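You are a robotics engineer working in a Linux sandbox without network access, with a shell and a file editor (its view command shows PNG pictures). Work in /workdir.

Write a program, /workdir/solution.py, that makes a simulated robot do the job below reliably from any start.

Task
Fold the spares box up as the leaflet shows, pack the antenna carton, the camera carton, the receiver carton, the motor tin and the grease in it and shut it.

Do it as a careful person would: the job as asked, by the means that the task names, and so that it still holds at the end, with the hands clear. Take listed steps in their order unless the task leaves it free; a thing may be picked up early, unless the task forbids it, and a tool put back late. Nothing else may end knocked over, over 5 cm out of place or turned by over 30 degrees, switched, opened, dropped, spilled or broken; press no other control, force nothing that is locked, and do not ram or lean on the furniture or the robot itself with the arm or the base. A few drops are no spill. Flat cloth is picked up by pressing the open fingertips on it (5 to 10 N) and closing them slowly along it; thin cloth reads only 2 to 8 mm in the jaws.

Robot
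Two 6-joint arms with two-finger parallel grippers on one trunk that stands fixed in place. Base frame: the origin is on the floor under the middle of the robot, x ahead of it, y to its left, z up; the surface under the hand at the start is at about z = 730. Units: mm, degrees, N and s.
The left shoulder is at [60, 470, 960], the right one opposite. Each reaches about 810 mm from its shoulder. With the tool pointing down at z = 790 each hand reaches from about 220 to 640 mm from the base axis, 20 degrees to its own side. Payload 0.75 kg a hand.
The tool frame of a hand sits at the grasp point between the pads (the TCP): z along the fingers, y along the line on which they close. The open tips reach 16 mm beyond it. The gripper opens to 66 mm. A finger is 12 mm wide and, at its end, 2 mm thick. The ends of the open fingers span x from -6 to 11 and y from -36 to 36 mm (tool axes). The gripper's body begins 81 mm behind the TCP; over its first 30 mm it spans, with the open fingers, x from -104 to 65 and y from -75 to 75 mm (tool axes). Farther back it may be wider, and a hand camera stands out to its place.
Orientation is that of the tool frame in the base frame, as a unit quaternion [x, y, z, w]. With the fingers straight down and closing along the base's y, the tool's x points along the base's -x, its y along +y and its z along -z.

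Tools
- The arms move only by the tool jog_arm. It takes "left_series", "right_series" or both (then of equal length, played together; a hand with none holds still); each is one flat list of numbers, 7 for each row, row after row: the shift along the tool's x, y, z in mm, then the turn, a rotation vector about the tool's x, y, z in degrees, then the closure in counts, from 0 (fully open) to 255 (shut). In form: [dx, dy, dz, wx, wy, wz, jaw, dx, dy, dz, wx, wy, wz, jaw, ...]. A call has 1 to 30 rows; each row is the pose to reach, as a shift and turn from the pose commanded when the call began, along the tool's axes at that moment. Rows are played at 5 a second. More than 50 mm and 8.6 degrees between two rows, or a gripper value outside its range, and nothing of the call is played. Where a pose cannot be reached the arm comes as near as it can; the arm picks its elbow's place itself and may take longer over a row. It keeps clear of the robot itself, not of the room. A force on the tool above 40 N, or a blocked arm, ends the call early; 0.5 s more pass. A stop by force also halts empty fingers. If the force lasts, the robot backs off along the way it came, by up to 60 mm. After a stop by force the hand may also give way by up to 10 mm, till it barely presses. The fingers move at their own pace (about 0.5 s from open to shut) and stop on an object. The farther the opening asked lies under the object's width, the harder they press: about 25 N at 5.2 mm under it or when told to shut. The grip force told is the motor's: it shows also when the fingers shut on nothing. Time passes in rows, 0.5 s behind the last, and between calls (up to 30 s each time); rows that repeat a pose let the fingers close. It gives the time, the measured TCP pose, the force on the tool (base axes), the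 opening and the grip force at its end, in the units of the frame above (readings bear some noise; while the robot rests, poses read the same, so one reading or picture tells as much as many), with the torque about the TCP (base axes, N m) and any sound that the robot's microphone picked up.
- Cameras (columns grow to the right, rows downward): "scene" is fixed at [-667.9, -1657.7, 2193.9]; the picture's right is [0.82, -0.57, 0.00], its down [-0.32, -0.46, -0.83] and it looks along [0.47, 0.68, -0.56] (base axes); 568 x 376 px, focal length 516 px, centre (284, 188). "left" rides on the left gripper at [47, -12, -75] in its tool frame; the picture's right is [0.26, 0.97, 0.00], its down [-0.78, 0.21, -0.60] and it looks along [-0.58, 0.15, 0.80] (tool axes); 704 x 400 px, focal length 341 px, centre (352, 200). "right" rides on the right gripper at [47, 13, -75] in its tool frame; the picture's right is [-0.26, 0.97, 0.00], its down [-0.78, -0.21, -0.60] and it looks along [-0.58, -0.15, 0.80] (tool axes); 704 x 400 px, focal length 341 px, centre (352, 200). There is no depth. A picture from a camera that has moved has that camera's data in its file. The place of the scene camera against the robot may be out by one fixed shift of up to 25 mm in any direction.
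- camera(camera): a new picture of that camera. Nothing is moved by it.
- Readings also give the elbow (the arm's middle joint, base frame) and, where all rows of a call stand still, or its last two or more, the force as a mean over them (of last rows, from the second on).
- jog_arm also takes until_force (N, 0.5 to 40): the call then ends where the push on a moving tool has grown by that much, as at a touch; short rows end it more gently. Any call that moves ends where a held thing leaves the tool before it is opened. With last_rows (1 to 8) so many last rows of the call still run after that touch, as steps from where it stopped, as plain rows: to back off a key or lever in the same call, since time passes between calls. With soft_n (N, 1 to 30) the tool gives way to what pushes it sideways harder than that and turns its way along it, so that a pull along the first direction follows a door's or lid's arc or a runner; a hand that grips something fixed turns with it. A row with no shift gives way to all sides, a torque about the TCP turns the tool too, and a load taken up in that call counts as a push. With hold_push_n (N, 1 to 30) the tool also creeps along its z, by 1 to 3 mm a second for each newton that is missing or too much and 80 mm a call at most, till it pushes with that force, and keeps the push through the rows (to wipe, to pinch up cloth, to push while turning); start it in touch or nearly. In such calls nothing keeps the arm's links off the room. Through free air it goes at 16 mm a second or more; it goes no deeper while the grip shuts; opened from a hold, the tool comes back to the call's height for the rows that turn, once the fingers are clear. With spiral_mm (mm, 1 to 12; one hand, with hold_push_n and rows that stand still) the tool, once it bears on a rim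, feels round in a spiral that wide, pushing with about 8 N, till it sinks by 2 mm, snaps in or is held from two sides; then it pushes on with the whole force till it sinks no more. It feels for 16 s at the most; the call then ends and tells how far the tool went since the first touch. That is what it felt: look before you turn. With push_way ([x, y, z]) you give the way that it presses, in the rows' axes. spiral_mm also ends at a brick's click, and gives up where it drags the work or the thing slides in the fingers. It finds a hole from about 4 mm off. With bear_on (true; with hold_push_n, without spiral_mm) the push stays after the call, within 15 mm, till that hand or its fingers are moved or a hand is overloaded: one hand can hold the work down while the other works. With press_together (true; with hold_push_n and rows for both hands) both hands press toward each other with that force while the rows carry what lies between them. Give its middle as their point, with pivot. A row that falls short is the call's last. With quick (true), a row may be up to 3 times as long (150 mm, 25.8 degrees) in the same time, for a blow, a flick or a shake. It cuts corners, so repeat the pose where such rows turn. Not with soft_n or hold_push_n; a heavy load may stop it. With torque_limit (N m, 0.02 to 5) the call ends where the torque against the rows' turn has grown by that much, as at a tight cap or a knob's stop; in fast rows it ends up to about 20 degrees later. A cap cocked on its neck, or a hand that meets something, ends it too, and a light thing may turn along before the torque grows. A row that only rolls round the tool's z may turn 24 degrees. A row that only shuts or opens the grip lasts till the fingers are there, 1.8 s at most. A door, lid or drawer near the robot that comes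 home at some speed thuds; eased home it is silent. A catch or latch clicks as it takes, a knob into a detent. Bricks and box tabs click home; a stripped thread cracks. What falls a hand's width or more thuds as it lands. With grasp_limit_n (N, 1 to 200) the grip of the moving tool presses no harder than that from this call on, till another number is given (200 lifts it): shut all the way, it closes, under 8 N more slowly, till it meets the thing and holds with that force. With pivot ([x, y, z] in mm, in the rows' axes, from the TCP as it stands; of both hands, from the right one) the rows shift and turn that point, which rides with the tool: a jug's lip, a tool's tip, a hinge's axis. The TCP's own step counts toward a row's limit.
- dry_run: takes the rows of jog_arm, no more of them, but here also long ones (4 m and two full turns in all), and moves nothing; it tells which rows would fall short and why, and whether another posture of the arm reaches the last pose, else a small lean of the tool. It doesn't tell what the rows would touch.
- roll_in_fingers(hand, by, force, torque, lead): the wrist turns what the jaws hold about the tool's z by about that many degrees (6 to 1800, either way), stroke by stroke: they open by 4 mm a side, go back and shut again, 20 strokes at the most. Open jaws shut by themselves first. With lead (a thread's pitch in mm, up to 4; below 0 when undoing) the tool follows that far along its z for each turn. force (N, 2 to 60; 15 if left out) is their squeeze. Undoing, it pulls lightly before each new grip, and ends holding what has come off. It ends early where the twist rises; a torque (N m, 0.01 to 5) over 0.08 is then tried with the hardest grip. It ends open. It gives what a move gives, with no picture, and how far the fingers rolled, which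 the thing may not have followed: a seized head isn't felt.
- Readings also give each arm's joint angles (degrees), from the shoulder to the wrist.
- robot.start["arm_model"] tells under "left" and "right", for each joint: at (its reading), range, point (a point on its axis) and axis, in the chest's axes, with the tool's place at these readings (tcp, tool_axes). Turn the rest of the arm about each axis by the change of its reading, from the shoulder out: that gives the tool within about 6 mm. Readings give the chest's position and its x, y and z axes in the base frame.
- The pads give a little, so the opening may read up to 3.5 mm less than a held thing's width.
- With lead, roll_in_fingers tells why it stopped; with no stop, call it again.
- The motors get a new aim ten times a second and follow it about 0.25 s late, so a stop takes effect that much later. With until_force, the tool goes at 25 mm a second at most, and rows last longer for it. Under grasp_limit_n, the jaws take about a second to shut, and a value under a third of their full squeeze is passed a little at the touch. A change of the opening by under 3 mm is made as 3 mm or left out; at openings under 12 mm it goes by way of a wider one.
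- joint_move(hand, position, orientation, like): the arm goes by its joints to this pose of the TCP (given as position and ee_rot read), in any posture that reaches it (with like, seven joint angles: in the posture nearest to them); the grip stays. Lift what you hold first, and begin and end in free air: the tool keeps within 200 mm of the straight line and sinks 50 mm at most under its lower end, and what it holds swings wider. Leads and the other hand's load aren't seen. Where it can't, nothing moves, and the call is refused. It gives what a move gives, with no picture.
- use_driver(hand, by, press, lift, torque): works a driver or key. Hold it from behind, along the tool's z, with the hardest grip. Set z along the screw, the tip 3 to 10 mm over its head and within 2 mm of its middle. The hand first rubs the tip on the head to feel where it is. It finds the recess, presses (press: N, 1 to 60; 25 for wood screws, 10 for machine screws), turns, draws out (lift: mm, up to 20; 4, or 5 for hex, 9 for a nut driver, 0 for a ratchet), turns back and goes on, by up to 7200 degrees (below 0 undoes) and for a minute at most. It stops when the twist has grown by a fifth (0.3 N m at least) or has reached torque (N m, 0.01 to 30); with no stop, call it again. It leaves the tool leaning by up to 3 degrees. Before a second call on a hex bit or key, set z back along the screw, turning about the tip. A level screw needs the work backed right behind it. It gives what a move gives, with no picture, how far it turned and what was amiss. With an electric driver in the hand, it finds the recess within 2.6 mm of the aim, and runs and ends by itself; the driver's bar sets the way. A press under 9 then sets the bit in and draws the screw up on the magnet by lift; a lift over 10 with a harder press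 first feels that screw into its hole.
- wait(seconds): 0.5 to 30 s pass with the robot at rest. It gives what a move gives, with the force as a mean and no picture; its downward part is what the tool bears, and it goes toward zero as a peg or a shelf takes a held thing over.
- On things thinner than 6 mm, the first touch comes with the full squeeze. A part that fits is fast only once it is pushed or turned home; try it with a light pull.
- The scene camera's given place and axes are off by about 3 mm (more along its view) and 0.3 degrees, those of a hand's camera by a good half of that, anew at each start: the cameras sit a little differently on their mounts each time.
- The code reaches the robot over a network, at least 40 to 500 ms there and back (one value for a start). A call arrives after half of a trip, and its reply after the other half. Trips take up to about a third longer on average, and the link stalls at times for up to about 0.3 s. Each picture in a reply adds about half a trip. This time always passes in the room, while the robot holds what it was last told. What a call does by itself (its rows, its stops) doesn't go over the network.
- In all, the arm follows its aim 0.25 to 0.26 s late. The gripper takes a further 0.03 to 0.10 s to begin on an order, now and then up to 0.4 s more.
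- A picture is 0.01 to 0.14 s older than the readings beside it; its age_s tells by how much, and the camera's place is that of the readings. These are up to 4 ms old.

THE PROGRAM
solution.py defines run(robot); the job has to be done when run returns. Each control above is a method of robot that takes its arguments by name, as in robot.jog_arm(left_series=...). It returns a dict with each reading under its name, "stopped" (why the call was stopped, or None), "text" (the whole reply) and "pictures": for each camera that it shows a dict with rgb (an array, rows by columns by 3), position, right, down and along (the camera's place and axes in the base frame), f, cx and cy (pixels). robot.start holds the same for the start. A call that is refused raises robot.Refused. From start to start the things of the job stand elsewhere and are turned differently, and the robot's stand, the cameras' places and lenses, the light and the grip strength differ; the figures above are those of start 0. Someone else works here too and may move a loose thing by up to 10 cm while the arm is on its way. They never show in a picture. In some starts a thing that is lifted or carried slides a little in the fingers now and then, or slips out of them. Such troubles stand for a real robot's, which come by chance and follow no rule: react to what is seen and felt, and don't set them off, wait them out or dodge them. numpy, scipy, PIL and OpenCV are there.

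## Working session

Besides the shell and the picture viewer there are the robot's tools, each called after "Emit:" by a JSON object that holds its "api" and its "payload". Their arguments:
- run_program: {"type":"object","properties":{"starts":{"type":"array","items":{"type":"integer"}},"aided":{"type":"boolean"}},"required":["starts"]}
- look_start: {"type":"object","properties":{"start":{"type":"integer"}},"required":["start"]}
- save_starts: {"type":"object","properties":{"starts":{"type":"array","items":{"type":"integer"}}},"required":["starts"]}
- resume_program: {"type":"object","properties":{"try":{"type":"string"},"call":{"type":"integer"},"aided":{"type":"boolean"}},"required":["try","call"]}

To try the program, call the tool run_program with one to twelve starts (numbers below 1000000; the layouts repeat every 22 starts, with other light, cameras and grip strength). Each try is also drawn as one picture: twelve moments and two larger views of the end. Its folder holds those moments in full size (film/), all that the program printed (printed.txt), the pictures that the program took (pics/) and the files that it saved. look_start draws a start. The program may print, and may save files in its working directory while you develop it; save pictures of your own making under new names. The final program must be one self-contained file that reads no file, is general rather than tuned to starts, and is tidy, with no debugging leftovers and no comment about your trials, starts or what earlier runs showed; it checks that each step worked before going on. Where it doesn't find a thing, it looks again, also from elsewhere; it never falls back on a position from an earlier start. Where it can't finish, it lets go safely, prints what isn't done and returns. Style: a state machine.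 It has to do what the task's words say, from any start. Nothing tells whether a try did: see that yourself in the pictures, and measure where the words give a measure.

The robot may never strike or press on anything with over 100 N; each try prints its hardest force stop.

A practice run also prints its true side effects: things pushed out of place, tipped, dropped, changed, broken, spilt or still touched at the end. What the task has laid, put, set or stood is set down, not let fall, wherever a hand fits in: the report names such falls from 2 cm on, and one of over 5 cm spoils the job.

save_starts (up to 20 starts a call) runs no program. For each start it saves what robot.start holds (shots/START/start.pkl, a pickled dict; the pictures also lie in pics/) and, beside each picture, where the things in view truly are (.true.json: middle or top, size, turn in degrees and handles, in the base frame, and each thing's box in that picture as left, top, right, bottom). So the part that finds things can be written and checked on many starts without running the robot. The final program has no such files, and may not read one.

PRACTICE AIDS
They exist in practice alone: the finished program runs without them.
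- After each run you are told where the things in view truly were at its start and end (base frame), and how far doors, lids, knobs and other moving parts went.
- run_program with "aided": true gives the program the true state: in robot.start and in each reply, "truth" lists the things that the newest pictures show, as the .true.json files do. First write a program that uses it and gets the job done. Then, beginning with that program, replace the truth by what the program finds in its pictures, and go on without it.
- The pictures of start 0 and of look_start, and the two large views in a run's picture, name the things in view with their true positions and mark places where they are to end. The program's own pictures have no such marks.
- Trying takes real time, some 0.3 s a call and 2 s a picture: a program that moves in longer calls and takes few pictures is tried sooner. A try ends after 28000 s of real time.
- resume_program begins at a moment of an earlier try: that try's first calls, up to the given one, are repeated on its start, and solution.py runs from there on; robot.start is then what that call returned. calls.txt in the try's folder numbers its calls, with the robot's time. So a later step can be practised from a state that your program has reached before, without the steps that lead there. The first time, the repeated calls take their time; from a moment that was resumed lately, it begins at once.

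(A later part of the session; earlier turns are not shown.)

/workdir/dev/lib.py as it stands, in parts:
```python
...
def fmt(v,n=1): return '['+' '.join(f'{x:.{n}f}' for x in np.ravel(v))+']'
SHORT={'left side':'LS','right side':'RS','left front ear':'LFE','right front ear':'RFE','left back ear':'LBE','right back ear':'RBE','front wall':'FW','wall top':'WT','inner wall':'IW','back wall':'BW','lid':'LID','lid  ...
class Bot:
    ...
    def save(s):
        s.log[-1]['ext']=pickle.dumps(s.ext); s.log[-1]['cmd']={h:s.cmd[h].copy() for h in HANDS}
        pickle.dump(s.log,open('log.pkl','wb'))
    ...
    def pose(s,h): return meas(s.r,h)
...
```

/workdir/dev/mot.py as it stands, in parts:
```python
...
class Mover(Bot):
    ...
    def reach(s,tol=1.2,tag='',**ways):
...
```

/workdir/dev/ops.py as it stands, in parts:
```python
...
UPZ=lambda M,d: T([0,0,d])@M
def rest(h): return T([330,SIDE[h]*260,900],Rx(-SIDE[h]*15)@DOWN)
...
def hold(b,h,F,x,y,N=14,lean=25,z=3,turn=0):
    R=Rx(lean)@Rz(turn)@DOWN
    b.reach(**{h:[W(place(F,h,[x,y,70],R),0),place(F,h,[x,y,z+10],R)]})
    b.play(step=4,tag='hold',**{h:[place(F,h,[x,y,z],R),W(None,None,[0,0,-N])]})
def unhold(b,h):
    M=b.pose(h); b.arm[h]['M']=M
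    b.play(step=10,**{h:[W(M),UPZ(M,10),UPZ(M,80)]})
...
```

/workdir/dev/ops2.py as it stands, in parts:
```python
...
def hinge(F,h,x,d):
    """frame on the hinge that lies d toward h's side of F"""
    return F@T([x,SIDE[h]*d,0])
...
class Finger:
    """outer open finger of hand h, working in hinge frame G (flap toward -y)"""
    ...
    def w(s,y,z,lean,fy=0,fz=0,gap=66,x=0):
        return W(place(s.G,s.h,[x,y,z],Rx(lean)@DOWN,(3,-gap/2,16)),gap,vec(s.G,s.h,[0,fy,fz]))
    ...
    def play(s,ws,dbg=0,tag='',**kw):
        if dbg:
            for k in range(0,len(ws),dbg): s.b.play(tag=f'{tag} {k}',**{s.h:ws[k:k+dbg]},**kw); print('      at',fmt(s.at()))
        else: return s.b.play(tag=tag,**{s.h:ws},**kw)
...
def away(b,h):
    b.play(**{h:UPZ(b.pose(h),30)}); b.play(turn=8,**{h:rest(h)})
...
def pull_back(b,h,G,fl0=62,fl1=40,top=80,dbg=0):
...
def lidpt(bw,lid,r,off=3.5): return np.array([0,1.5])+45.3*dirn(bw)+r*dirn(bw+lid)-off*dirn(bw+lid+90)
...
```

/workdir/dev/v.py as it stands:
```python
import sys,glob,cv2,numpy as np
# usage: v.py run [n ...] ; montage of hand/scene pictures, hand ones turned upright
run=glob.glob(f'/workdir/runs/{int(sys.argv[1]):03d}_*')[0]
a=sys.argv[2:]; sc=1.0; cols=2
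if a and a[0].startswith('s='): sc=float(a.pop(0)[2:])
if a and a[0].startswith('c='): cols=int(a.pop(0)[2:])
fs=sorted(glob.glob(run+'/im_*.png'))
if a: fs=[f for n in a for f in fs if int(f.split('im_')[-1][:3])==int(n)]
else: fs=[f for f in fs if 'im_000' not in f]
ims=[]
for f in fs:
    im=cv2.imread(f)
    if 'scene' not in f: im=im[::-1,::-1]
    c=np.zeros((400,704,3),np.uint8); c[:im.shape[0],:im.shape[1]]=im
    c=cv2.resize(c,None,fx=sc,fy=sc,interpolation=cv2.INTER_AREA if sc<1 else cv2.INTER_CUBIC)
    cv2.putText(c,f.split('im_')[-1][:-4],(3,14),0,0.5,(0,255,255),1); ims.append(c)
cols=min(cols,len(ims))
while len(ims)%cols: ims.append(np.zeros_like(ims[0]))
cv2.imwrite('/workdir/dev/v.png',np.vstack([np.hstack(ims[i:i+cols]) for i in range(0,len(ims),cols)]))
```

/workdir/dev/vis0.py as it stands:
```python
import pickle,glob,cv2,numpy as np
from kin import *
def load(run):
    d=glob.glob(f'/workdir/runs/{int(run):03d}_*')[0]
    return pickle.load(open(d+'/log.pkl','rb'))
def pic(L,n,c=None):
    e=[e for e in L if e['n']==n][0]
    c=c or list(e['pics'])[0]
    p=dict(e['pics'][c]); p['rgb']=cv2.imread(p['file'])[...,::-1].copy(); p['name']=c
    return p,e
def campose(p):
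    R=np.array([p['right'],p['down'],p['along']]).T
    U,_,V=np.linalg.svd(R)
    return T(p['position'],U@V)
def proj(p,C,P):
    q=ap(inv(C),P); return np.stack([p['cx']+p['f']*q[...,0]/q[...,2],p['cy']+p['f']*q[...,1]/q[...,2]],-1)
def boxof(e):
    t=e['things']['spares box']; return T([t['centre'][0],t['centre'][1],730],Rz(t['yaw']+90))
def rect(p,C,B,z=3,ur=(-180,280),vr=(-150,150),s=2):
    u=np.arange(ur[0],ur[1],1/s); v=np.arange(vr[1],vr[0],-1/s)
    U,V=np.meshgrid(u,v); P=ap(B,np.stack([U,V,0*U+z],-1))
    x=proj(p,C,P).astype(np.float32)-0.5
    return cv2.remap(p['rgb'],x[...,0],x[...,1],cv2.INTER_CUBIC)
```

```bash
cd /workdir; cat > dev/ang.py <<'E'
import sys,pickle,glob
sys.path.insert(0,'/workdir/dev')
from lib import *
run=int(sys.argv[1]); n0=int(sys.argv[2]); keys=sys.argv[3].split(',')
L=pickle.load(open(glob.glob(f'/workdir/runs/{run:03d}_*')[0]+'/log.pkl','rb'))
prev=None
for e in L:
    if e['n']<n0: continue
    tr=e['r'].get('truth') or []
    d={SHORT[t['name'][11:]]:t['now'] for t in tr if t['name'][11:] in SHORT}
    bx=[t for t in tr if t['name']=='spares box']
    s=' '.join(f'{k}={d[k]:.0f}' for k in keys if k in d)+(f" box={bx[0]['centre']} {bx[0]['yaw']} tilt={bx[0]['tilt']}" if bx else '')
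    if s!=prev and 'left_wrist_force' in e['r']: print(e['n'],s,fmt(e['r']['left_wrist_force'],0),fmt(e['r']['right_wrist_force'],0))
    prev=s
E
for r in 41 42 43 44; do echo run $r; python3 dev/ang.py $r 343 BW,LID,LBE,RBE,LS,RS,LW,RW,FLAP; done
```

```text
run 41
343 BW=0 LBE=77 LS=89 RS=90 LW=91 RW=93 FLAP=62 box=[334.0, -15.0, 732.0] -3.0 tilt=0 [1 -2 -2] [2 1 -4]
344 BW=0 LID=-0 LBE=77 LS=89 RS=90 LW=91 FLAP=62 box=[334.0, -15.0, 732.0] -3.0 tilt=0 [2 -1 -1] [-3 -3 4]
348 LID=-0 LBE=77 LS=89 RS=90 LW=91 RW=93 FLAP=62 box=[335.0, -15.0, 732.0] -3.0 tilt=0 [-4 2 2] [-3 -3 2]
351 BW=0 LID=1 LS=89 RS=90 LW=91 RW=93 FLAP=80 box=[336.0, -17.0, 732.0] -2.0 tilt=0 [-5 6 4] [-3 -4 2]
352 BW=7 LID=7 LS=89 RS=90 LW=91 RW=93 FLAP=67 box=[338.0, -19.0, 731.0] -2.0 tilt=0 [1 5 -4] [-2 -6 3]
353 BW=13 LID=14 LS=89 RS=90 LW=91 RW=93 FLAP=66 box=[338.0, -19.0, 731.0] -3.0 tilt=0 [-0 5 -4] [-2 -5 3]
354 BW=12 LID=35 LS=89 RS=90 LW=91 RW=93 FLAP=62 box=[338.0, -19.0, 731.0] -3.0 tilt=0 [1 3 -3] [-2 -5 4]
355 BW=10 LID=55 LS=89 RS=90 LW=91 RW=93 FLAP=62 box=[337.0, -18.0, 731.0] -2.0 tilt=0 [-0 2 -3] [-2 -4 2]
356 BW=0 LID=84 LS=89 RS=90 LW=91 RW=93 FLAP=62 box=[337.0, -18.0, 731.0] -2.0 tilt=0 [-4 4 3] [-2 -4 3]
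357 BW=-0 LID=101 LS=89 RS=90 LW=91 RW=93 FLAP=62 box=[337.0, -18.0, 731.0] -2.0 tilt=0 [-2 4 8] [-1 -3 2]
358 BW=-0 LID=117 LBE=135 RS=90 LW=109 RW=109 FLAP=62 box=[336.0, -16.0, 731.0] -2.0 tilt=0 [-1 1 9] [-1 -2 2]
359 BW=1 LID=123 LBE=145 RS=90 LW=112 RW=112 FLAP=62 box=[328.0, -15.0, 731.0] -2.0 tilt=0 [-3 5 4] [-2 -2 2]
360 BW=4 LID=123 LBE=150 RS=90 LW=111 RW=111 FLAP=62 box=[328.0, -15.0, 731.0] -2.0 tilt=0 [-4 6 3] [-2 -2 3]
361 BW=6 LID=126 LBE=155 RS=90 LW=111 RW=111 FLAP=62 box=[328.0, -15.0, 731.0] -2.0 tilt=0 [-3 7 4] [-1 -2 2]
362 BW=8 LID=128 LBE=159 RS=90 LW=110 RW=110 FLAP=62 box=[328.0, -15.0, 731.0] -2.0 tilt=0 [-6 6 3] [-1 -2 2]
363 BW=14 LID=128 LBE=162 RS=90 LW=110 RW=110 FLAP=62 box=[328.0, -15.0, 731.0] -2.0 tilt=0 [-4 6 5] [-2 -2 2]
364 BW=21 LID=128 LBE=166 RS=90 LW=110 RW=110 FLAP=62 box=[328.0, -14.0, 731.0] -2.0 tilt=0 [-4 5 7] [0 -1 1]
365 BW=30 LID=128 LBE=171 RS=90 LW=110 RW=110 FLAP=62 box=[328.0, -11.0, 731.0] -2.0 tilt=0 [-2 4 6] [-1 -1 2]
366 BW=33 LID=128 LS=89 RS=89 LW=113 RW=113 FLAP=62 box=[330.0, -15.0, 731.0] -1.0 tilt=0 [-5 9 16] [-0 -2 2]
367 BW=34 LID=129 LS=89 RS=89 LW=116 RW=116 FLAP=62 box=[334.0, -18.0, 731.0] -2.0 tilt=0 [-9 15 25] [0 -4 2]
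run 42
343 BW=0 LBE=77 LS=89 RS=90 LW=91 RW=93 FLAP=62 box=[334.0, -15.0, 732.0] -3.0 tilt=0 [1 -2 -2] [2 1 -4]
344 BW=0 LID=-0 RBE=80 LS=89 RS=90 RW=93 FLAP=62 box=[334.0, -15.0, 732.0] -3.0 tilt=0 [1 -2 -1] [-0 -1 2]
347 BW=0 LID=-0 RBE=80 LS=89 RS=90 RW=93 FLAP=62 box=[335.0, -14.0, 731.0] -3.0 tilt=0 [1 -2 -2] [-3 -6 21]
349 BW=0 LID=0 RBE=80 LS=89 RS=90 RW=93 FLAP=81 box=[335.0, -14.0, 731.0] -3.0 tilt=0 [-5 10 4] [-2 -5 21]
350 BW=4 LID=5 RBE=80 LS=89 RS=90 RW=93 FLAP=72 box=[335.0, -14.0, 731.0] -3.0 tilt=0 [5 5 -6] [-2 -6 21]
351 BW=9 LID=10 RBE=80 LS=89 RS=90 RW=93 FLAP=66 box=[335.0, -15.0, 731.0] -3.0 tilt=0 [-1 6 -3] [-2 -5 21]
352 BW=16 LID=14 RBE=80 LS=89 RS=90 RW=93 FLAP=64 box=[335.0, -15.0, 731.0] -3.0 tilt=0 [-0 2 -6] [-2 -4 21]
353 BW=17 LID=23 RBE=80 LS=89 RS=90 LW=91 FLAP=63 box=[335.0, -14.0, 731.0] -3.0 tilt=0 [1 2 -7] [-2 -4 20]
354 BW=17 LID=29 RBE=80 LS=89 RS=90 RW=93 FLAP=71 box=[335.0, -14.0, 731.0] -3.0 tilt=0 [1 1 -5] [-2 -4 20]
355 BW=17 LID=35 RBE=80 LS=89 RS=90 LW=91 FLAP=73 box=[335.0, -14.0, 731.0] -3.0 tilt=0 [0 2 -5] [-2 -4 21]
356 BW=2 LID=9 RBE=80 LS=89 RS=90 LW=91 FLAP=62 box=[335.0, -14.0, 731.0] -3.0 tilt=0 [-1 1 -4] [-1 -4 21]
run 43
343 BW=0 LBE=77 LS=89 RS=90 LW=91 RW=93 FLAP=62 box=[334.0, -15.0, 732.0] -3.0 tilt=0 [1 -2 -2] [2 1 -4]
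344 BW=0 LID=-0 LBE=77 RBE=80 LS=89 RS=90 box=[334.0, -15.0, 732.0] -3.0 tilt=0 [1 -2 -1] [-1 -3 2]
346 BW=0 LBE=77 RBE=80 LS=89 RS=90 FLAP=62 box=[334.0, -15.0, 732.0] -3.0 tilt=0 [1 -2 -1] [-1 -1 2]
347 BW=0 LID=0 LBE=77 RBE=80 LS=89 RS=90 box=[334.0, -15.0, 731.0] -3.0 tilt=0 [2 -0 -1] [-7 -8 21]
348 BW=0 LBE=77 RBE=80 LS=89 RS=90 FLAP=62 box=[335.0, -15.0, 731.0] -3.0 tilt=0 [-5 3 2] [-7 -8 20]
349 BW=0 LID=-0 LBE=77 RBE=80 RS=90 FLAP=63 box=[335.0, -15.0, 731.0] -3.0 tilt=0 [-0 4 3] [-4 -7 20]
350 BW=15 LID=8 LBE=77 RBE=80 RS=90 FLAP=53 box=[335.0, -14.0, 731.0] -3.0 tilt=0 [1 -5 -9] [-4 -4 18]
351 BW=21 LID=27 LBE=78 RBE=80 RS=89 FLAP=43 box=[335.0, -12.0, 732.0] -2.0 tilt=1 [-5 2 -7] [-2 -1 18]
352 BW=48 LID=19 LBE=85 RBE=85 RS=89 FLAP=39 box=[336.0, -11.0, 732.0] -3.0 tilt=1 [-5 6 -9] [-1 2 16]
353 BW=69 LID=16 LBE=88 RBE=88 RS=89 FLAP=34 box=[336.0, -11.0, 732.0] -3.0 tilt=1 [-7 16 -10] [-3 -1 19]
354 BW=58 LID=24 LBE=87 RBE=87 RS=89 FLAP=43 box=[339.0, -15.0, 731.0] -3.0 tilt=0 [10 -16 3] [1 -1 8]
355 BW=56 LID=27 LBE=86 RBE=86 RS=89 FLAP=42 box=[339.0, -15.0, 731.0] -3.0 tilt=0 [5 -11 4] [0 -0 1]
356 BW=56 LID=27 LBE=86 RBE=86 RS=89 FLAP=43 box=[339.0, -15.0, 731.0] -3.0 tilt=0 [5 -10 4] [1 2 0]
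357 BW=41 LID=18 LBE=84 RBE=84 LW=91 RW=93 FLAP=60 box=[337.0, -54.0, 738.0] -3.0 tilt=6 [4 -8 1] [6 4 -2]
358 LID=18 LS=89 RS=89 LW=91 RW=93 FLAP=60 box=[337.0, -55.0, 738.0] -3.0 tilt=6 [4 -7 1] [-3 -3 3]
361 LID=18 LS=89 RS=89 LW=91 RW=93 FLAP=58 box=[338.0, -51.0, 737.0] -3.0 tilt=5 [3 -5 1] [-4 -4 2]
362 LID=12 LS=89 RS=89 LW=91 RW=93 FLAP=58 box=[337.0, -53.0, 732.0] -3.0 tilt=0 [-4 3 2] [-3 -3 4]
363 LID=14 LS=89 RS=89 LW=91 RW=93 FLAP=58 box=[338.0, -53.0, 731.0] -3.0 tilt=0 [-4 4 3] [-3 -3 3]
365 LID=13 LS=89 RS=89 LW=91 RW=93 FLAP=58 box=[338.0, -53.0, 731.0] -3.0 tilt=0 [1 -0 2] [-2 -2 2]
366 BW=34 LID=19 RS=89 LW=91 RW=93 FLAP=58 box=[338.0, -51.0, 735.0] -3.0 tilt=3 [-0 0 -5] [-2 -3 3]
367 BW=44 LID=18 RS=89 LW=91 RW=93 FLAP=58 box=[338.0, -47.0, 741.0] -3.0 tilt=9 [1 1 -4] [-2 -2 2]
368 BW=42 LID=16 LBE=84 RBE=85 LW=91 RW=93 box=[339.0, -40.0, 778.0] -3.0 tilt=40 [-6 6 1] [-2 -2 2]
369 BW=36 LID=14 LBE=84 RBE=84 LS=89 RS=89 box=[342.0, -77.0, 777.0] -2.0 tilt=49 [-5 6 2] [-1 -1 2]
370 BW=46 LID=13 LBE=85 RBE=85 LS=89 RS=89 box=[344.0, -117.0, 768.0] -2.0 tilt=37 [-6 9 2] [-1 -2 3]
371 BW=59 LID=13 LBE=87 RBE=87 LS=89 RS=89 box=[344.0, -136.0, 758.0] -3.0 tilt=26 [-6 11 2] [-1 -2 2]
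372 BW=57 LID=21 LBE=86 RBE=86 LS=89 RS=89 LW=91 box=[342.0, -153.0, 754.0] -3.0 tilt=21 [-6 10 2] [-1 -2 2]
run 44
343 BW=0 LBE=77 LS=89 RS=90 LW=91 RW=93 FLAP=62 box=[334.0, -15.0, 732.0] -3.0 tilt=0 [1 -2 -2] [2 1 -4]
344 BW=0 LBE=77 RBE=80 LS=89 RS=90 FLAP=62 box=[334.0, -15.0, 732.0] -3.0 tilt=0 [1 -2 -1] [1 0 2]
347 BW=-1 LBE=77 RBE=80 LS=89 RS=90 FLAP=62 box=[337.0, -14.0, 734.0] -5.0 tilt=3 [2 -0 -1] [-2 -1 11]
348 LID=-0 LS=89 RS=90 LW=91 RW=93 FLAP=62 box=[337.0, -14.0, 734.0] -5.0 tilt=3 [-5 2 3] [-2 -2 11]
350 LID=2 LS=89 RS=90 LW=91 RW=93 FLAP=62 box=[337.0, -14.0, 735.0] -5.0 tilt=3 [5 -3 -6] [-2 -2 -0]
351 LID=8 LS=89 RS=90 LW=91 RW=93 FLAP=62 box=[338.0, -14.0, 737.0] -5.0 tilt=5 [5 -3 -6] [-1 -2 0]
352 LID=10 LS=89 RS=90 LW=91 RW=93 FLAP=62 box=[338.0, -14.0, 738.0] -5.0 tilt=6 [6 -2 -8] [-1 -2 1]
353 BW=0 LID=0 RS=90 LW=91 RW=93 FLAP=62 box=[338.0, -14.0, 736.0] -6.0 tilt=4 [-4 3 3] [-1 -1 1]
354 BW=3 LID=2 RS=90 LW=91 RW=93 FLAP=62 box=[338.0, -14.0, 736.0] -6.0 tilt=4 [4 -2 -7] [-1 -1 -1]
355 LID=6 LS=89 RS=90 LW=91 RW=93 FLAP=62 box=[338.0, -14.0, 737.0] -5.0 tilt=5 [5 -2 -6] [-1 -2 1]
356 LID=23 LS=89 RS=90 LW=91 RW=93 FLAP=62 box=[340.0, -14.0, 739.0] -6.0 tilt=7 [2 2 -6] [0 -2 0]
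357 LID=55 LS=89 RS=90 LW=91 RW=93 FLAP=62 box=[340.0, -13.0, 740.0] -5.0 tilt=8 [-0 2 -5] [2 2 -1]
358 LID=86 LS=89 RS=90 LW=91 RW=93 FLAP=62 box=[340.0, -14.0, 738.0] -6.0 tilt=6 [-5 6 2] [3 2 0]
359 LID=89 LS=89 RS=90 LW=91 RW=93 FLAP=62 box=[342.0, -15.0, 738.0] -6.0 tilt=6 [-5 9 3] [3 -1 0]
360 LID=87 RBE=111 LS=89 RS=90 LW=92 FLAP=62 box=[343.0, -16.0, 738.0] -6.0 tilt=6 [-6 10 4] [2 -1 1]
361 LID=35 LS=89 RS=90 LW=92 RW=93 FLAP=60 box=[341.0, -15.0, 736.0] -6.0 tilt=4 [6 -2 -5] [2 0 0]
```

```bash
cd /workdir; ls runs | head -50 | tr '\n' ' '; for d in runs/00*; do echo $d $(ls $d | grep im_ | tr '\n' ' '); done
```

```text
003_start0 004_start6 005_start6 006_start6 007_start6 008_start6 009_start19 009_start6 010_start6 011_start6 012_start6 013_start6 014_start6 015_start6 016_start6 017_start6 018_start6 019_start6 020_start6 021_start6 022_start6 023_start6 024_start6 025_start6 026_start6 027_start6 028_start6 029_start6 030_start6 031_start6 032_start6 033_start6 034_start6 035_start6 036_start6 037_start6 038_start6 039_start6 040_start6 041_start6 042_start6 043_start6 044_start6 runs/003_start0
runs/004_start6 im_000_left.png im_000_right.png im_000_scene.png im_002_left.png im_004_left.png im_007_right.png im_010_left.png im_012_left.png im_014_left.png im_016_left.png im_018_left.png im_020_left.png im_022_scene.png
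runs/005_start6 im_000_left.png im_000_right.png im_000_scene.png im_002_right.png im_003_scene.png im_015_right.png im_020_right.png im_023_right.png im_026_right.png im_030_right.png im_031_scene.png
runs/006_start6 im_050_right.png
runs/007_start6 im_057_right.png
runs/008_start6 im_000_left.png im_000_right.png im_000_scene.png im_003_right.png im_005_right.png im_007_right.png im_009_right.png im_011_right.png im_013_right.png im_015_right.png im_017_right.png im_019_left.png im_021_left.png im_023_left.png im_025_left.png im_027_left.png im_029_left.png
runs/009_start19 im_000_left.png im_000_right.png im_000_scene.png
runs/009_start6 im_000_left.png im_000_right.png im_000_scene.png
```

```bash
cd /workdir; python3 dev/v.py 4 c=2 2 4 10 12 14 16
```

```text
(no output)
```

View /workdir/dev/v.png

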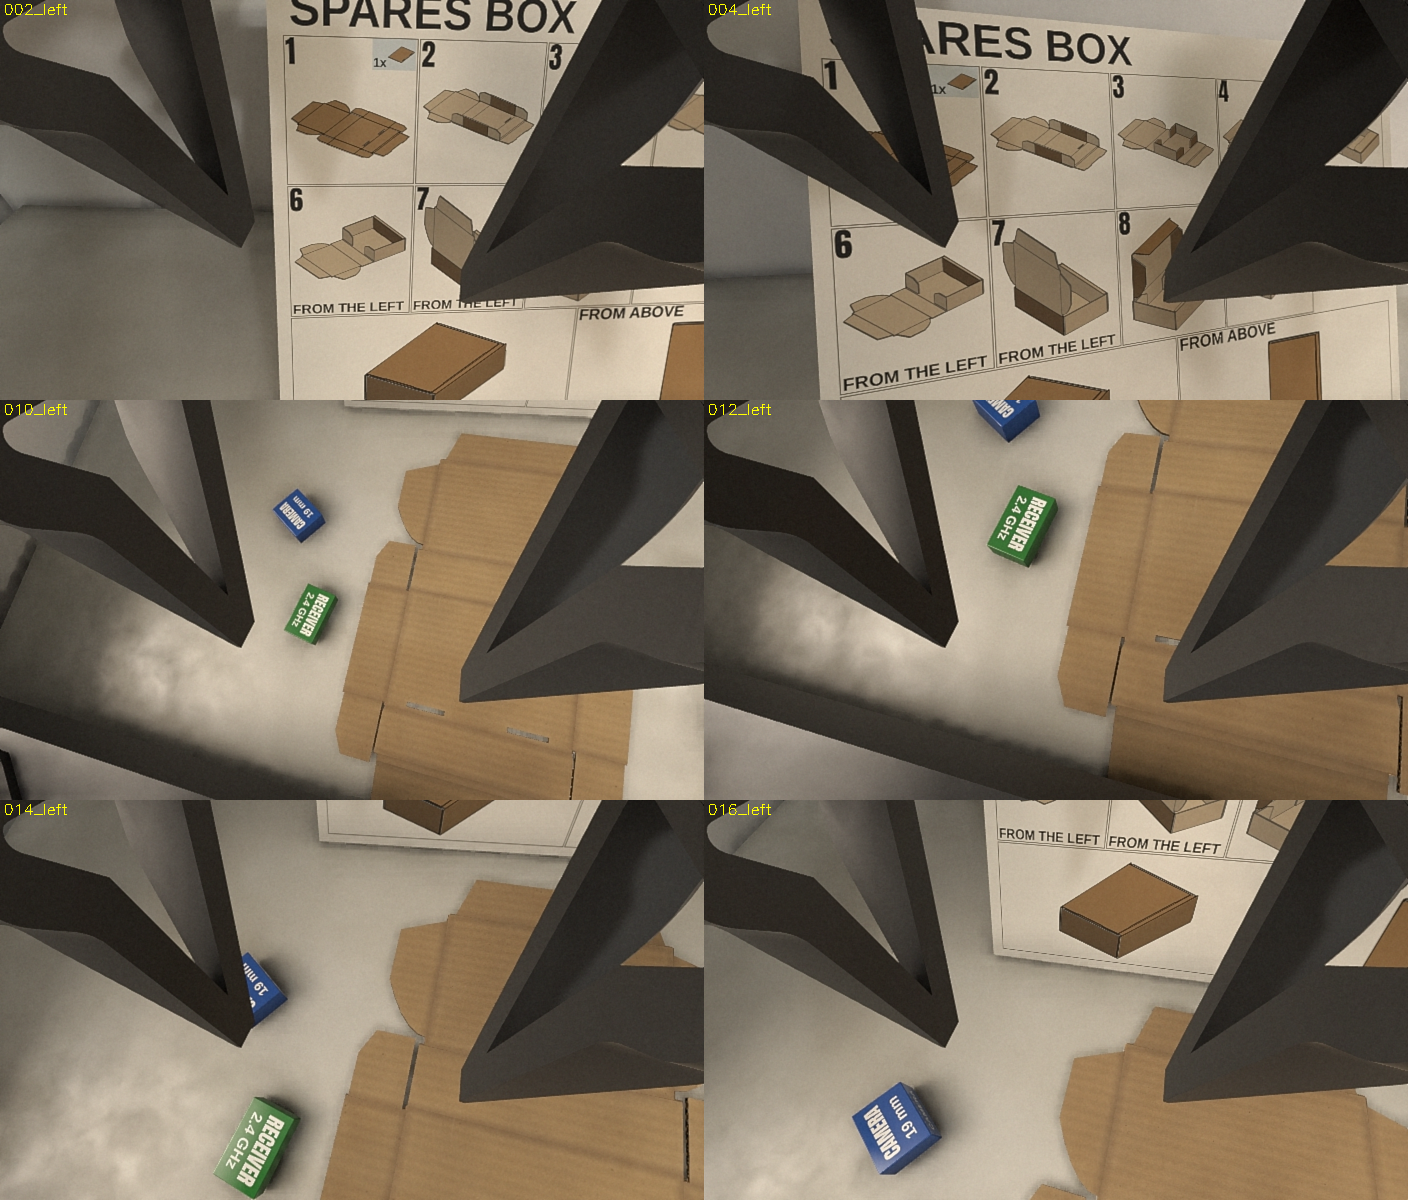

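```bash
cd /workdir/dev; cat > /tmp/r.py <<'E'
import sys; sys.path.insert(0,'/workdir/dev')
from vis0 import *
L=load(4); ims=[]
for n in (14,12):
    p,e=pic(L,n); C=campose(p); B=boxof(e)
    ur=(-130,270); vr=(30,150)
    im=rect(p,C,B,3,ur,vr,3.5).copy()
    for u in range(-120,270,20):
        x=int((u-ur[0])*3.5); cv2.line(im,(x,0),(x,6),(255,0,0),1); cv2.putText(im,str(u),(x-10,18),0,0.35,(255,0,0))
    for v in range(40,150,20):
        y=int((vr[1]-v)*3.5); cv2.line(im,(0,y),(6,y),(255,0,0),1); cv2.putText(im,str(v),(8,y+4),0,0.35,(255,0,0))
    ims.append(im)
cv2.imwrite('/workdir/dev/v.png',np.vstack(ims)[...,::-1])
E
python3 /tmp/r.py
```

```text
(no output)
```

View /workdir/dev/v.png

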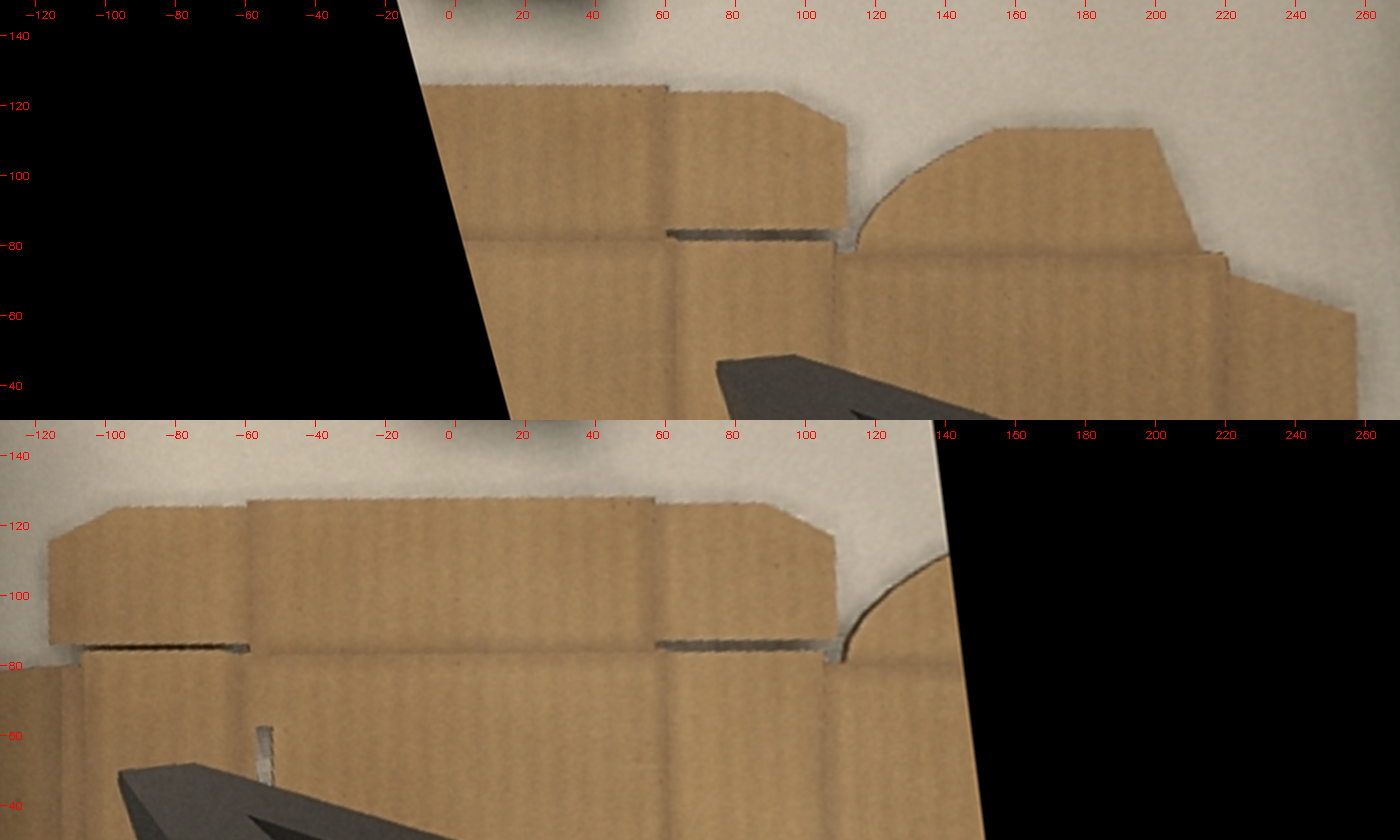

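```bash
cd /workdir
cat >> dev/ops2.py <<'E'
def squeeze_ear(b,h,B,side,z=24,dbg=0):
    """back ear on the side v=side*86"""
    def P(x,y,zz=z,gap=66): return W(B@tip([58+x,side*(86-y),zz],DOWN,(3,-side*gap/2,16)),gap)
    b.reach(turn=8,**{h:[P(32,22,80),P(32,22,50)]})
    ws=[P(28,22),P(8,22),P(-24,22),P(-28,20,gap=40),P(-28,10,gap=16),P(-28,4.5,gap=0),P(-28,4.5,gap=0),P(-28,4.5,gap=0)]
    Finger(b,h,B).play(ws,dbg,'squeeze',step=12)
    b.play(step=12,tag='off',**{h:[P(-28,20,gap=30),P(-28,20,gap=30),P(-28,20,85,gap=30)]})
def corner_path(b,h,G,K,dbg=0,sub=3,tag='lid'):
    """rows: bw,lid,r,off,lean,fy,fz"""
    f=Finger(b,h,G); K=np.array(K,float)
    def P(bw,lid,r,off,lean,fy,fz): return f.w(*lidpt(bw,lid,r,off),lean,fy,fz,0)
    b.reach(**{h:[P(*K[0])]})
    f.play([P(*(K[i]+(K[i+1]-K[i])*t/sub)) for i in range(len(K)-1) for t in range(1,sub+1)],dbg,tag,step=10)
E
cat > solution.py <<'E'
import sys; sys.path.insert(0,'/workdir/dev')
from ops2 import *
def run(robot):
    b=Mover(robot,('041_start6',343))
    try:
        F=b.box()@T(R=Rz(-90))
        hold(b,'right',F,0,-18,N=16,lean=30)
        B=b.box()
        squeeze_ear(b,'left',B,1,dbg=2)
        squeeze_ear(b,'left',B,-1)
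        F=b.box()@T(R=Rz(-90))
        h='left'; G=hinge(F,h,0,62)
        b.play(turn=8,left=rest('left'))
        pull_back(b,h,G,fl0=62,fl1=55,top=50,dbg=3)
    finally: b.save()
E
```

```text
(no output)
```

Emit:
{"api": "resume_program", "payload": {"try": "041_start6", "call": 343, "aided": true}}

```text
start 6: the program crashed; ended at 708 s after 12 calls; force stops 0; side effects: spares box is still touched; spares box roll is still touched; picture: runs/045_start6/film.png
truly, at the start (base frame, mm): spares box middle [322.0, 60.0, 731.0], turned -90.0 degrees; antenna carton middle [547.0, -234.0, 740.0], turned 53.0 degrees; spares box inside top [324.0, 60.0, 733.0], turned -90.0 degrees; camera carton middle [442.0, 286.0, 740.0], turned 54.0 degrees; receiver carton middle [334.0, 242.0, 739.0], turned 167.0 degrees; motor tin middle [316.0, -153.0, 741.0], turned -92.0 degrees; grease middle [427.0, -118.0, 740.0], turned 28.0 degrees; spares box right side middle [321.0, -49.0, 731.0], turned to 0.0 degrees (shut 90.0, open 0.0); spares box right back ear middle [405.0, -50.0, 731.0], turned to 0.0 degrees (shut 90.0, open 0.0); spares box right front ear middle [235.0, -49.0, 731.0], turned to -0.0 degrees (shut 90.0, open 0.0); spares box left side middle [323.0, 169.0, 731.0], turned to 0.0 degrees (shut 90.0, open 0.0); spares box left back ear middle [406.0, 168.0, 731.0], turned to 0.0 degrees (shut 90.0, open 0.0); spares box right lid wing middle [487.0, -40.0, 731.0], turned to 0.0 degrees (shut 90.0, open 0.0); spares box left front ear middle [236.0, 169.0, 731.0], turned to -0.0 degrees (shut 90.0, open 0.0); spares box back wall middle [406.0, 59.0, 731.0], turned to -0.0 degrees (shut 90.0, open 0.0); spares box left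 lid wing middle [489.0, 157.0, 731.0], turned to 0.0 degrees (shut 90.0, open 0.0)
truly, at the end (base frame, mm): spares box middle [334.0, -30.0, 731.0], turned -5.0 degrees; antenna carton middle [547.0, -234.0, 740.0], turned 53.0 degrees; spares box inside top [334.0, -28.0, 733.0], turned -5.0 degrees; camera carton middle [487.0, 301.0, 740.0], turned 53.0 degrees; receiver carton middle [495.0, 382.0, 739.0], turned 166.0 degrees; motor tin middle [440.0, -332.0, 741.0], turned -92.0 degrees; grease middle [509.0, -333.0, 740.0], turned 27.0 degrees; spares box inner wall middle [330.0, -85.0, 754.0], turned to 88.3 degrees (shut 90.0, open 0.0); spares box front wall middle [329.0, -92.0, 754.0], turned to 89.3 degrees (shut 90.0, open 0.0); spares box wall top middle [330.0, -88.0, 776.0], turned to 90.8 degrees (shut 90.0, open 0.0); spares box right back ear middle [401.0, 28.0, 754.0], turned to 80.2 degrees (shut 90.0, open 0.0); spares box right side middle [421.0, -37.0, 754.0], turned to 89.6 degrees (shut 90.0, open 0.0); spares box right lid wing middle [428.0, 129.0, 748.0], turned to 93.1 degrees (shut 90.0, open 0.0); spares box left side middle [248.0, -23.0, 754.0], turned to 89.2 degrees (shut 90.0, open 0.0); spares box left back ear middle [277.0, 30.0, 754.0], turned to 96.0 degrees (shut 90.0, open 0.0); spares box back wall middle [341.0, 54.0, 731.0], turned to 0.0 degrees (shut 90.0, open 0.0)
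truly, parts that move: spares box right side turns from 90 (shut) to 0 (open) degrees: 0 at the start, 0 to 89.6 on the way, 89.6 at the end; spares box right back ear turns from 90 (shut) to 0 (open) degrees: 0 at the start, 0 to 80.3 on the way, 80.2 at the end; spares box right front ear turns from 90 (shut) to 0 (open) degrees: -0 at the start, -0 to -0 on the way, -0 at the end; spares box left side turns from 90 (shut) to 0 (open) degrees: 0 at the start, 0 to 89.3 on the way, 89.2 at the end; spares box left back ear turns from 90 (shut) to 0 (open) degrees: 0 at the start, 0 to 172 on the way, 96 at the end; spares box right lid wing turns from 90 (shut) to 0 (open) degrees: 0 at the start, 0 to 93.1 on the way, 93.1 at the end; spares box left front ear turns from 90 (shut) to 0 (open) degrees: -0 at the start, -0 to -0 on the way, -0 at the end; spares box back wall turns from 90 (shut) to 0 (open) degrees: -0 at the start, -0.3 to -0 on the way, 0 at the end
#347 hold |R e=[-0.0 3.1 -0.1] F=[2 4 21] g=0 box=[335 -29 732]@86
#350 squeeze 0 |L e=[1.2 0.7 0.7] F=[-3 7 2] g=66 LBE=97
      at [66.3 -128.8 24.6]
#351 squeeze 2 |L e=[-1.6 0.4 0.2] F=[-6 12 3] g=40 box=[335 -29 732]@85 LBE=152
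      at [30.2 -107.8 24.3]
#352 squeeze 4 |L e=[-4.1 0.2 0.1] F=[-6 11 3] g=7 box=[334 -30 731]@85 LBE=172
      at [30.0 -88.9 24.1]
#353 squeeze 6 |L e=[-4.0 0.1 0.1] F=[-6 12 4] g=7
      at [29.9 -88.8 24.1]
#354 off |L e=[-0.9 0.8 -2.5] F=[1 -0 -5] g=30 LBE=96
Traceback (most recent call last):
  File "solution.py", line 10, in run
    squeeze_ear(b,'left',B,-1)
    ~~~~~~~~~~~^^^^^^^^^^^^^^^
  File "/workdir/dev/ops2.py", line 232, in squeeze_ear
    Finger(b,h,B).play(ws,dbg,'squeeze',step=12)
    ~~~~~~~~~~~~~~~~~~^^^^^^^^^^^^^^^^^^^^^^^^^^
  File "/workdir/dev/ops2.py", line 17, in play
    else: return s.b.play(tag=tag,**{s.h:ws},**kw)
                 ~~~~~~~~^^^^^^^^^^^^^^^^^^^^^^^^^
  File "/workdir/dev/mot.py", line 41, in play
    if margin(q)<0.5: raise RuntimeError(f'{h} unreachable {fmt(x.M[:3,3])} {q}')
                      ^^^^^^^^^^^^^^^^^^^^^^^^^^^^^^^^^^^^^^^^^^^^^^^^^^^^^^^^^^^
RuntimeError: left unreachable [434.3 1.1 770.0] [ 5.13954123e+01  6.99835207e+01  2.71075958e+01 -1.27222187e-14
  8.29088835e+01  1.37395412e+02]
```

```bash
cd /workdir; cat > solution.py <<'E'
import sys; sys.path.insert(0,'/workdir/dev')
from ops2 import *
def run(robot):
    b=Mover(robot,('045_start6',354))
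    try:
        b.play(turn=8,left=rest('left'))
        unhold(b,'right'); away(b,'right')
        F=b.box()@T(R=Rz(-90))
        hold(b,'left',F,30,0,N=16,lean=30)
        B=b.box()
        def P(x,y,zz=24,gap=66): return W(B@tip([58+x,-(86-y),zz],Rz(180)@DOWN,(3,-gap/2,16)),gap)
        h='right'
        b.reach(turn=8,**{h:[P(32,22,80),P(32,22,50)]})
        Finger(b,h,B).play([P(28,22),P(8,22),P(-24,22),P(-28,20,gap=40),P(-28,10,gap=16),P(-28,4.5,gap=0),P(-28,4.5,gap=0),P(-28,4.5,gap=0)],0,'squeeze',step=12)
        b.play(step=12,tag='off',**{h:[P(-28,20,gap=30),P(-28,20,gap=30),P(-28,20,85,gap=30)]})
        away(b,'right'); unhold(b,'left'); away(b,'left')
        F=b.box()@T(R=Rz(-90))
        hold(b,'right',F,0,-8,N=16,lean=26)
        F=b.box()@T(R=Rz(-90))
        h='left'; G=hinge(F,h,0,62)
        pull_back(b,h,G,fl0=62,fl1=55,top=50,dbg=3)
    finally: b.save()
E
```

```text
(no output)
```

Emit:
{"api": "resume_program", "payload": {"try": "045_start6", "call": 354, "aided": true}}

```text
start 6: the program crashed; ended at 722 s after 8 calls; force stops 0; side effects: spares box is still touched; picture: runs/046_start6/film.png
truly, at the start (base frame, mm): spares box middle [322.0, 60.0, 731.0], turned -90.0 degrees; antenna carton middle [547.0, -234.0, 740.0], turned 53.0 degrees; spares box inside top [324.0, 60.0, 733.0], turned -90.0 degrees; camera carton middle [442.0, 286.0, 740.0], turned 54.0 degrees; receiver carton middle [334.0, 242.0, 739.0], turned 167.0 degrees; motor tin middle [316.0, -153.0, 741.0], turned -92.0 degrees; grease middle [427.0, -118.0, 740.0], turned 28.0 degrees; spares box right side middle [321.0, -49.0, 731.0], turned to 0.0 degrees (shut 90.0, open 0.0); spares box right back ear middle [405.0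, -50.0, 731.0], turned to 0.0 degrees (shut 90.0, open 0.0); spares box right front ear middle [235.0, -49.0, 731.0], turned to -0.0 degrees (shut 90.0, open 0.0); spares box left side middle [323.0, 169.0, 731.0], turned to 0.0 degrees (shut 90.0, open 0.0); spares box left back ear middle [406.0, 168.0, 731.0], turned to 0.0 degrees (shut 90.0, open 0.0); spares box right lid wing middle [487.0, -40.0, 731.0], turned to 0.0 degrees (shut 90.0, open 0.0); spares box left front ear middle [236.0, 169.0, 731.0], turned to -0.0 degrees (shut 90.0, open 0.0); spares box back wall middle [406.0, 59.0, 731.0], turned to -0.0 degrees (shut 90.0, open 0.0); spares box left lid wing middle [489.0, 157.0, 731.0], turned to 0.0 degrees (shut 90.0, open 0.0)
truly, at the end (base frame, mm): spares box middle [334.0, -31.0, 731.0], turned -5.0 degrees; antenna carton middle [547.0, -234.0, 740.0], turned 53.0 degrees; spares box inside top [334.0, -29.0, 733.0], turned -5.0 degrees; camera carton middle [487.0, 301.0, 740.0], turned 53.0 degrees; receiver carton middle [495.0, 382.0, 739.0], turned 166.0 degrees; grease middle [509.0, -333.0, 740.0], turned 27.0 degrees; spares box right side middle [420.0, -38.0, 754.0], turned to 89.6 degrees (shut 90.0, open 0.0); spares box right back ear middle [400.0, 26.0, 754.0], turned to 80.2 degrees (shut 90.0, open 0.0); spares box inner wall middle [330.0, -85.0, 754.0], turned to 88.3 degrees (shut 90.0, open 0.0); spares box front wall middle [329.0, -93.0, 754.0], turned to 89.3 degrees (shut 90.0, open 0.0); spares box wall top middle [329.0, -89.0, 776.0], turned to 90.8 degrees (shut 90.0, open 0.0); spares box back wall middle [341.0, 53.0, 731.0], turned to 0.1 degrees (shut 90.0, open 0.0); spares box left back ear middle [277.0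, 29.0, 754.0], turned to 96.0 degrees (shut 90.0, open 0.0); spares box left side middle [247.0, -24.0, 754.0], turned to 89.2 degrees (shut 90.0, open 0.0); spares box lid middle [347.0, 132.0, 732.0], turned to -0.0 degrees (shut 90.0, open 0.0); spares box right lid wing middle [428.0, 128.0, 748.0], turned to 93.1 degrees (shut 90.0, open 0.0)
truly, parts that move: spares box right side turns from 90 (shut) to 0 (open) degrees: 0 at the start, 0 to 89.6 on the way, 89.6 at the end; spares box right back ear turns from 90 (shut) to 0 (open) degrees: 0 at the start, 0 to 80.3 on the way, 80.2 at the end; spares box right front ear turns from 90 (shut) to 0 (open) degrees: -0 at the start, -0 to -0 on the way, -0 at the end; spares box left side turns from 90 (shut) to 0 (open) degrees: 0 at the start, 0 to 89.3 on the way, 89.2 at the end; spares box left back ear turns from 90 (shut) to 0 (open) degrees: 0 at the start, 0 to 172 on the way, 96 at the end; spares box right lid wing turns from 90 (shut) to 0 (open) degrees: 0 at the start, 0 to 93.1 on the way, 93.1 at the end; spares box left front ear turns from 90 (shut) to 0 (open) degrees: -0 at the start, -0 to -0 on the way, -0 at the end; spares box back wall turns from 90 (shut) to 0 (open) degrees: -0 at the start, -0.3 to 0.1 on the way, 0.1 at the end
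#362 hold |L e=[1.5 -0.6 0.0] F=[-2 5 25] g=0 box=[334 -31 731]@85
Traceback (most recent call last):
  File "solution.py", line 13, in run
    b.reach(turn=8,**{h:[P(32,22,80),P(32,22,50)]})
    ~~~~~~~^^^^^^^^^^^^^^^^^^^^^^^^^^^^^^^^^^^^^^^^
  File "/workdir/dev/mot.py", line 83, in reach
    r=s.play(free=True,**kw,**ways)
  File "/workdir/dev/mot.py", line 41, in play
    if margin(q)<0.5: raise RuntimeError(f'{h} unreachable {fmt(x.M[:3,3])} {q}')
                      ^^^^^^^^^^^^^^^^^^^^^^^^^^^^^^^^^^^^^^^^^^^^^^^^^^^^^^^^^^^
RuntimeError: right unreachable [430.1 25.0 831.1] None
```

```bash
cd /workdir; sed -i 's/def squeeze_ear(b,h,B,side,z=24,dbg=0):/def squeeze_ear(b,h,B,side,z=24,dbg=0,lean=0):/; s/side\*(86-y),zz\],DOWN,/side*(86-y),zz],Ry(lean)@DOWN,/' dev/ops2.py; cat > solution.py <<'E'
import sys; sys.path.insert(0,'/workdir/dev')
from ops2 import *
def run(robot):
    b=Mover(robot,('045_start6',354))
    try:
        B=b.box()
        b.play(left=UPZ(b.pose('left'),30)@T([0,0,0]))
        b.play(left=T([30,60,0])@b.pose('left'))
        squeeze_ear(b,'left',B,-1,lean=16)
        F=b.box()@T(R=Rz(-90))
        h='left'; G=hinge(F,h,0,62)
        b.play(turn=8,left=rest('left'))
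        pull_back(b,h,G,fl0=62,fl1=55,top=50,dbg=3)
    finally: b.save()
E
```

```text
(no output)
```

Emit:
{"api": "resume_program", "payload": {"try": "045_start6", "call": 354, "aided": true}}

```text
start 6: the program ran to its end; ended at 735 s after 14 calls; force stops 0; side effects: spares box is still touched; spares box roll is still touched; picture: runs/047_start6/film.png
truly, at the start (base frame, mm): spares box middle [322.0, 60.0, 731.0], turned -90.0 degrees; antenna carton middle [547.0, -234.0, 740.0], turned 53.0 degrees; spares box inside top [324.0, 60.0, 733.0], turned -90.0 degrees; camera carton middle [442.0, 286.0, 740.0], turned 54.0 degrees; receiver carton middle [334.0, 242.0, 739.0], turned 167.0 degrees; motor tin middle [316.0, -153.0, 741.0], turned -92.0 degrees; grease middle [427.0, -118.0, 740.0], turned 28.0 degrees; spares box right side middle [321.0, -49.0, 731.0], turned to 0.0 degrees (shut 90.0, open 0.0); spares box right back ear middle [405.0, -50.0, 731.0], turned to 0.0 degrees (shut 90.0, open 0.0); spares box right front ear middle [235.0, -49.0, 731.0], turned to -0.0 degrees (shut 90.0, open 0.0); spares box left side middle [323.0, 169.0, 731.0], turned to 0.0 degrees (shut 90.0, open 0.0); spares box left back ear middle [406.0, 168.0, 731.0], turned to 0.0 degrees (shut 90.0, open 0.0); spares box right lid wing middle [487.0, -40.0, 731.0], turned to 0.0 degrees (shut 90.0, open 0.0); spares box left front ear middle [236.0, 169.0, 731.0], turned to -0.0 degrees (shut 90.0, open 0.0); spares box back wall middle [406.0, 59.0, 731.0], turned to -0.0 degrees (shut 90.0, open 0.0); spares box left lid wing middle [489.0, 157.0, 731.0], turned to 0.0 degrees (shut 90.0, open 0.0)
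truly, at the end (base frame, mm): spares box middle [334.0, -30.0, 731.0], turned -4.0 degrees; antenna carton middle [547.0, -234.0, 740.0], turned 53.0 degrees; spares box inside top [334.0, -28.0, 733.0], turned -4.0 degrees; motor tin middle [440.0, -332.0, 741.0], turned -92.0 degrees; grease middle [509.0, -333.0, 740.0], turned 27.0 degrees; spares box inner wall middle [330.0, -84.0, 754.0], turned to 88.3 degrees (shut 90.0, open 0.0); spares box front wall middle [329.0, -91.0, 754.0], turned to 89.3 degrees (shut 90.0, open 0.0); spares box wall top middle [329.0, -88.0, 776.0], turned to 90.8 degrees (shut 90.0, open 0.0); spares box lid flap middle [349.0, 186.0, 795.0], turned to 61.7 degrees (shut 90.0, open 0.0); spares box right side middle [420.0, -36.0, 754.0], turned to 90.9 degrees (shut 90.0, open 0.0); spares box right back ear middle [398.0, 22.0, 753.0], turned to 95.1 degrees (shut 90.0, open 0.0); spares box left side middle [247.0, -23.0, 754.0], turned to 89.2 degrees (shut 90.0, open 0.0); spares box left back ear middle [276.0, 30.0, 754.0], turned to 96.0 degrees (shut 90.0, open 0.0); spares box back wall middle [340.0, 53.0, 738.0], turned to 16.5 degrees (shut 90.0, open 0.0); spares box lid middle [345.0, 129.0, 761.0], turned to 0.4 degrees (shut 90.0, open 0.0); spares box right lid wing middle [426.0, 121.0, 777.0], turned to 93.1 degrees (shut 90.0, open 0.0)
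truly, parts that move: spares box right side turns from 90 (shut) to 0 (open) degrees: 0 at the start, 0 to 90.9 on the way, 90.9 at the end; spares box right back ear turns from 90 (shut) to 0 (open) degrees: 0 at the start, 0 to 172 on the way, 95.1 at the end; spares box right front ear turns from 90 (shut) to 0 (open) degrees: -0 at the start, -0 to -0 on the way, -0 at the end; spares box left side turns from 90 (shut) to 0 (open) degrees: 0 at the start, 0 to 89.2 on the way, 89.2 at the end; spares box left back ear turns from 90 (shut) to 0 (open) degrees: 0 at the start, 0 to 96.1 on the way, 96 at the end; spares box right lid wing turns from 90 (shut) to 0 (open) degrees: 0 at the start, 0 to 93.1 on the way, 93.1 at the end; spares box left front ear turns from 90 (shut) to 0 (open) degrees: -0 at the start, -0 to -0 on the way, -0 at the end; spares box back wall turns from 90 (shut) to 0 (open) degrees: -0 at the start, -0 to 46.7 on the way, 16.5 at the end
#358 squeeze |L e=[2.6 1.1 -4.5] F=[14 -15 -0] g=6 box=[334 -30 731]@86 RBE=172 RS=91
#359 off |L e=[-2.4 0.4 -4.2] F=[-0 -0 -4] g=30 RBE=95
#363 pinch |L e=[3.5 1.7 -0.2] F=[-2 4 3] g=2 box=[334 -30 731]@85
#364 pull 0 |L e=[2.5 -0.6 2.7] F=[1 -4 -8] g=2 FLAP=57 LID=6
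      at [2.6 -158.4 50.6]
#365 pull 3 |L e=[-0.2 -2.8 1.9] F=[-1 -4 -8] g=2 box=[334 -30 731]@86 FLAP=55 LID=8
      at [0.1 -142.8 83.0]
#366 pull 6 |L e=[-1.6 -4.7 2.5] F=[-5 0 -5] g=2 FLAP=52 BW=34
      at [-1.1 -120.3 113.2]
#367 pull 9 |L e=[-3.6 -4.6 0.8] F=[-4 3 -9] g=2 box=[334 -30 732]@86 FLAP=50 BW=47
      at [-3.0 -94.2 136.0]
#368 back |L e=[0.2 1.8 1.3] F=[1 0 -4] g=24 box=[334 -30 731]@86 FLAP=62 BW=16
```

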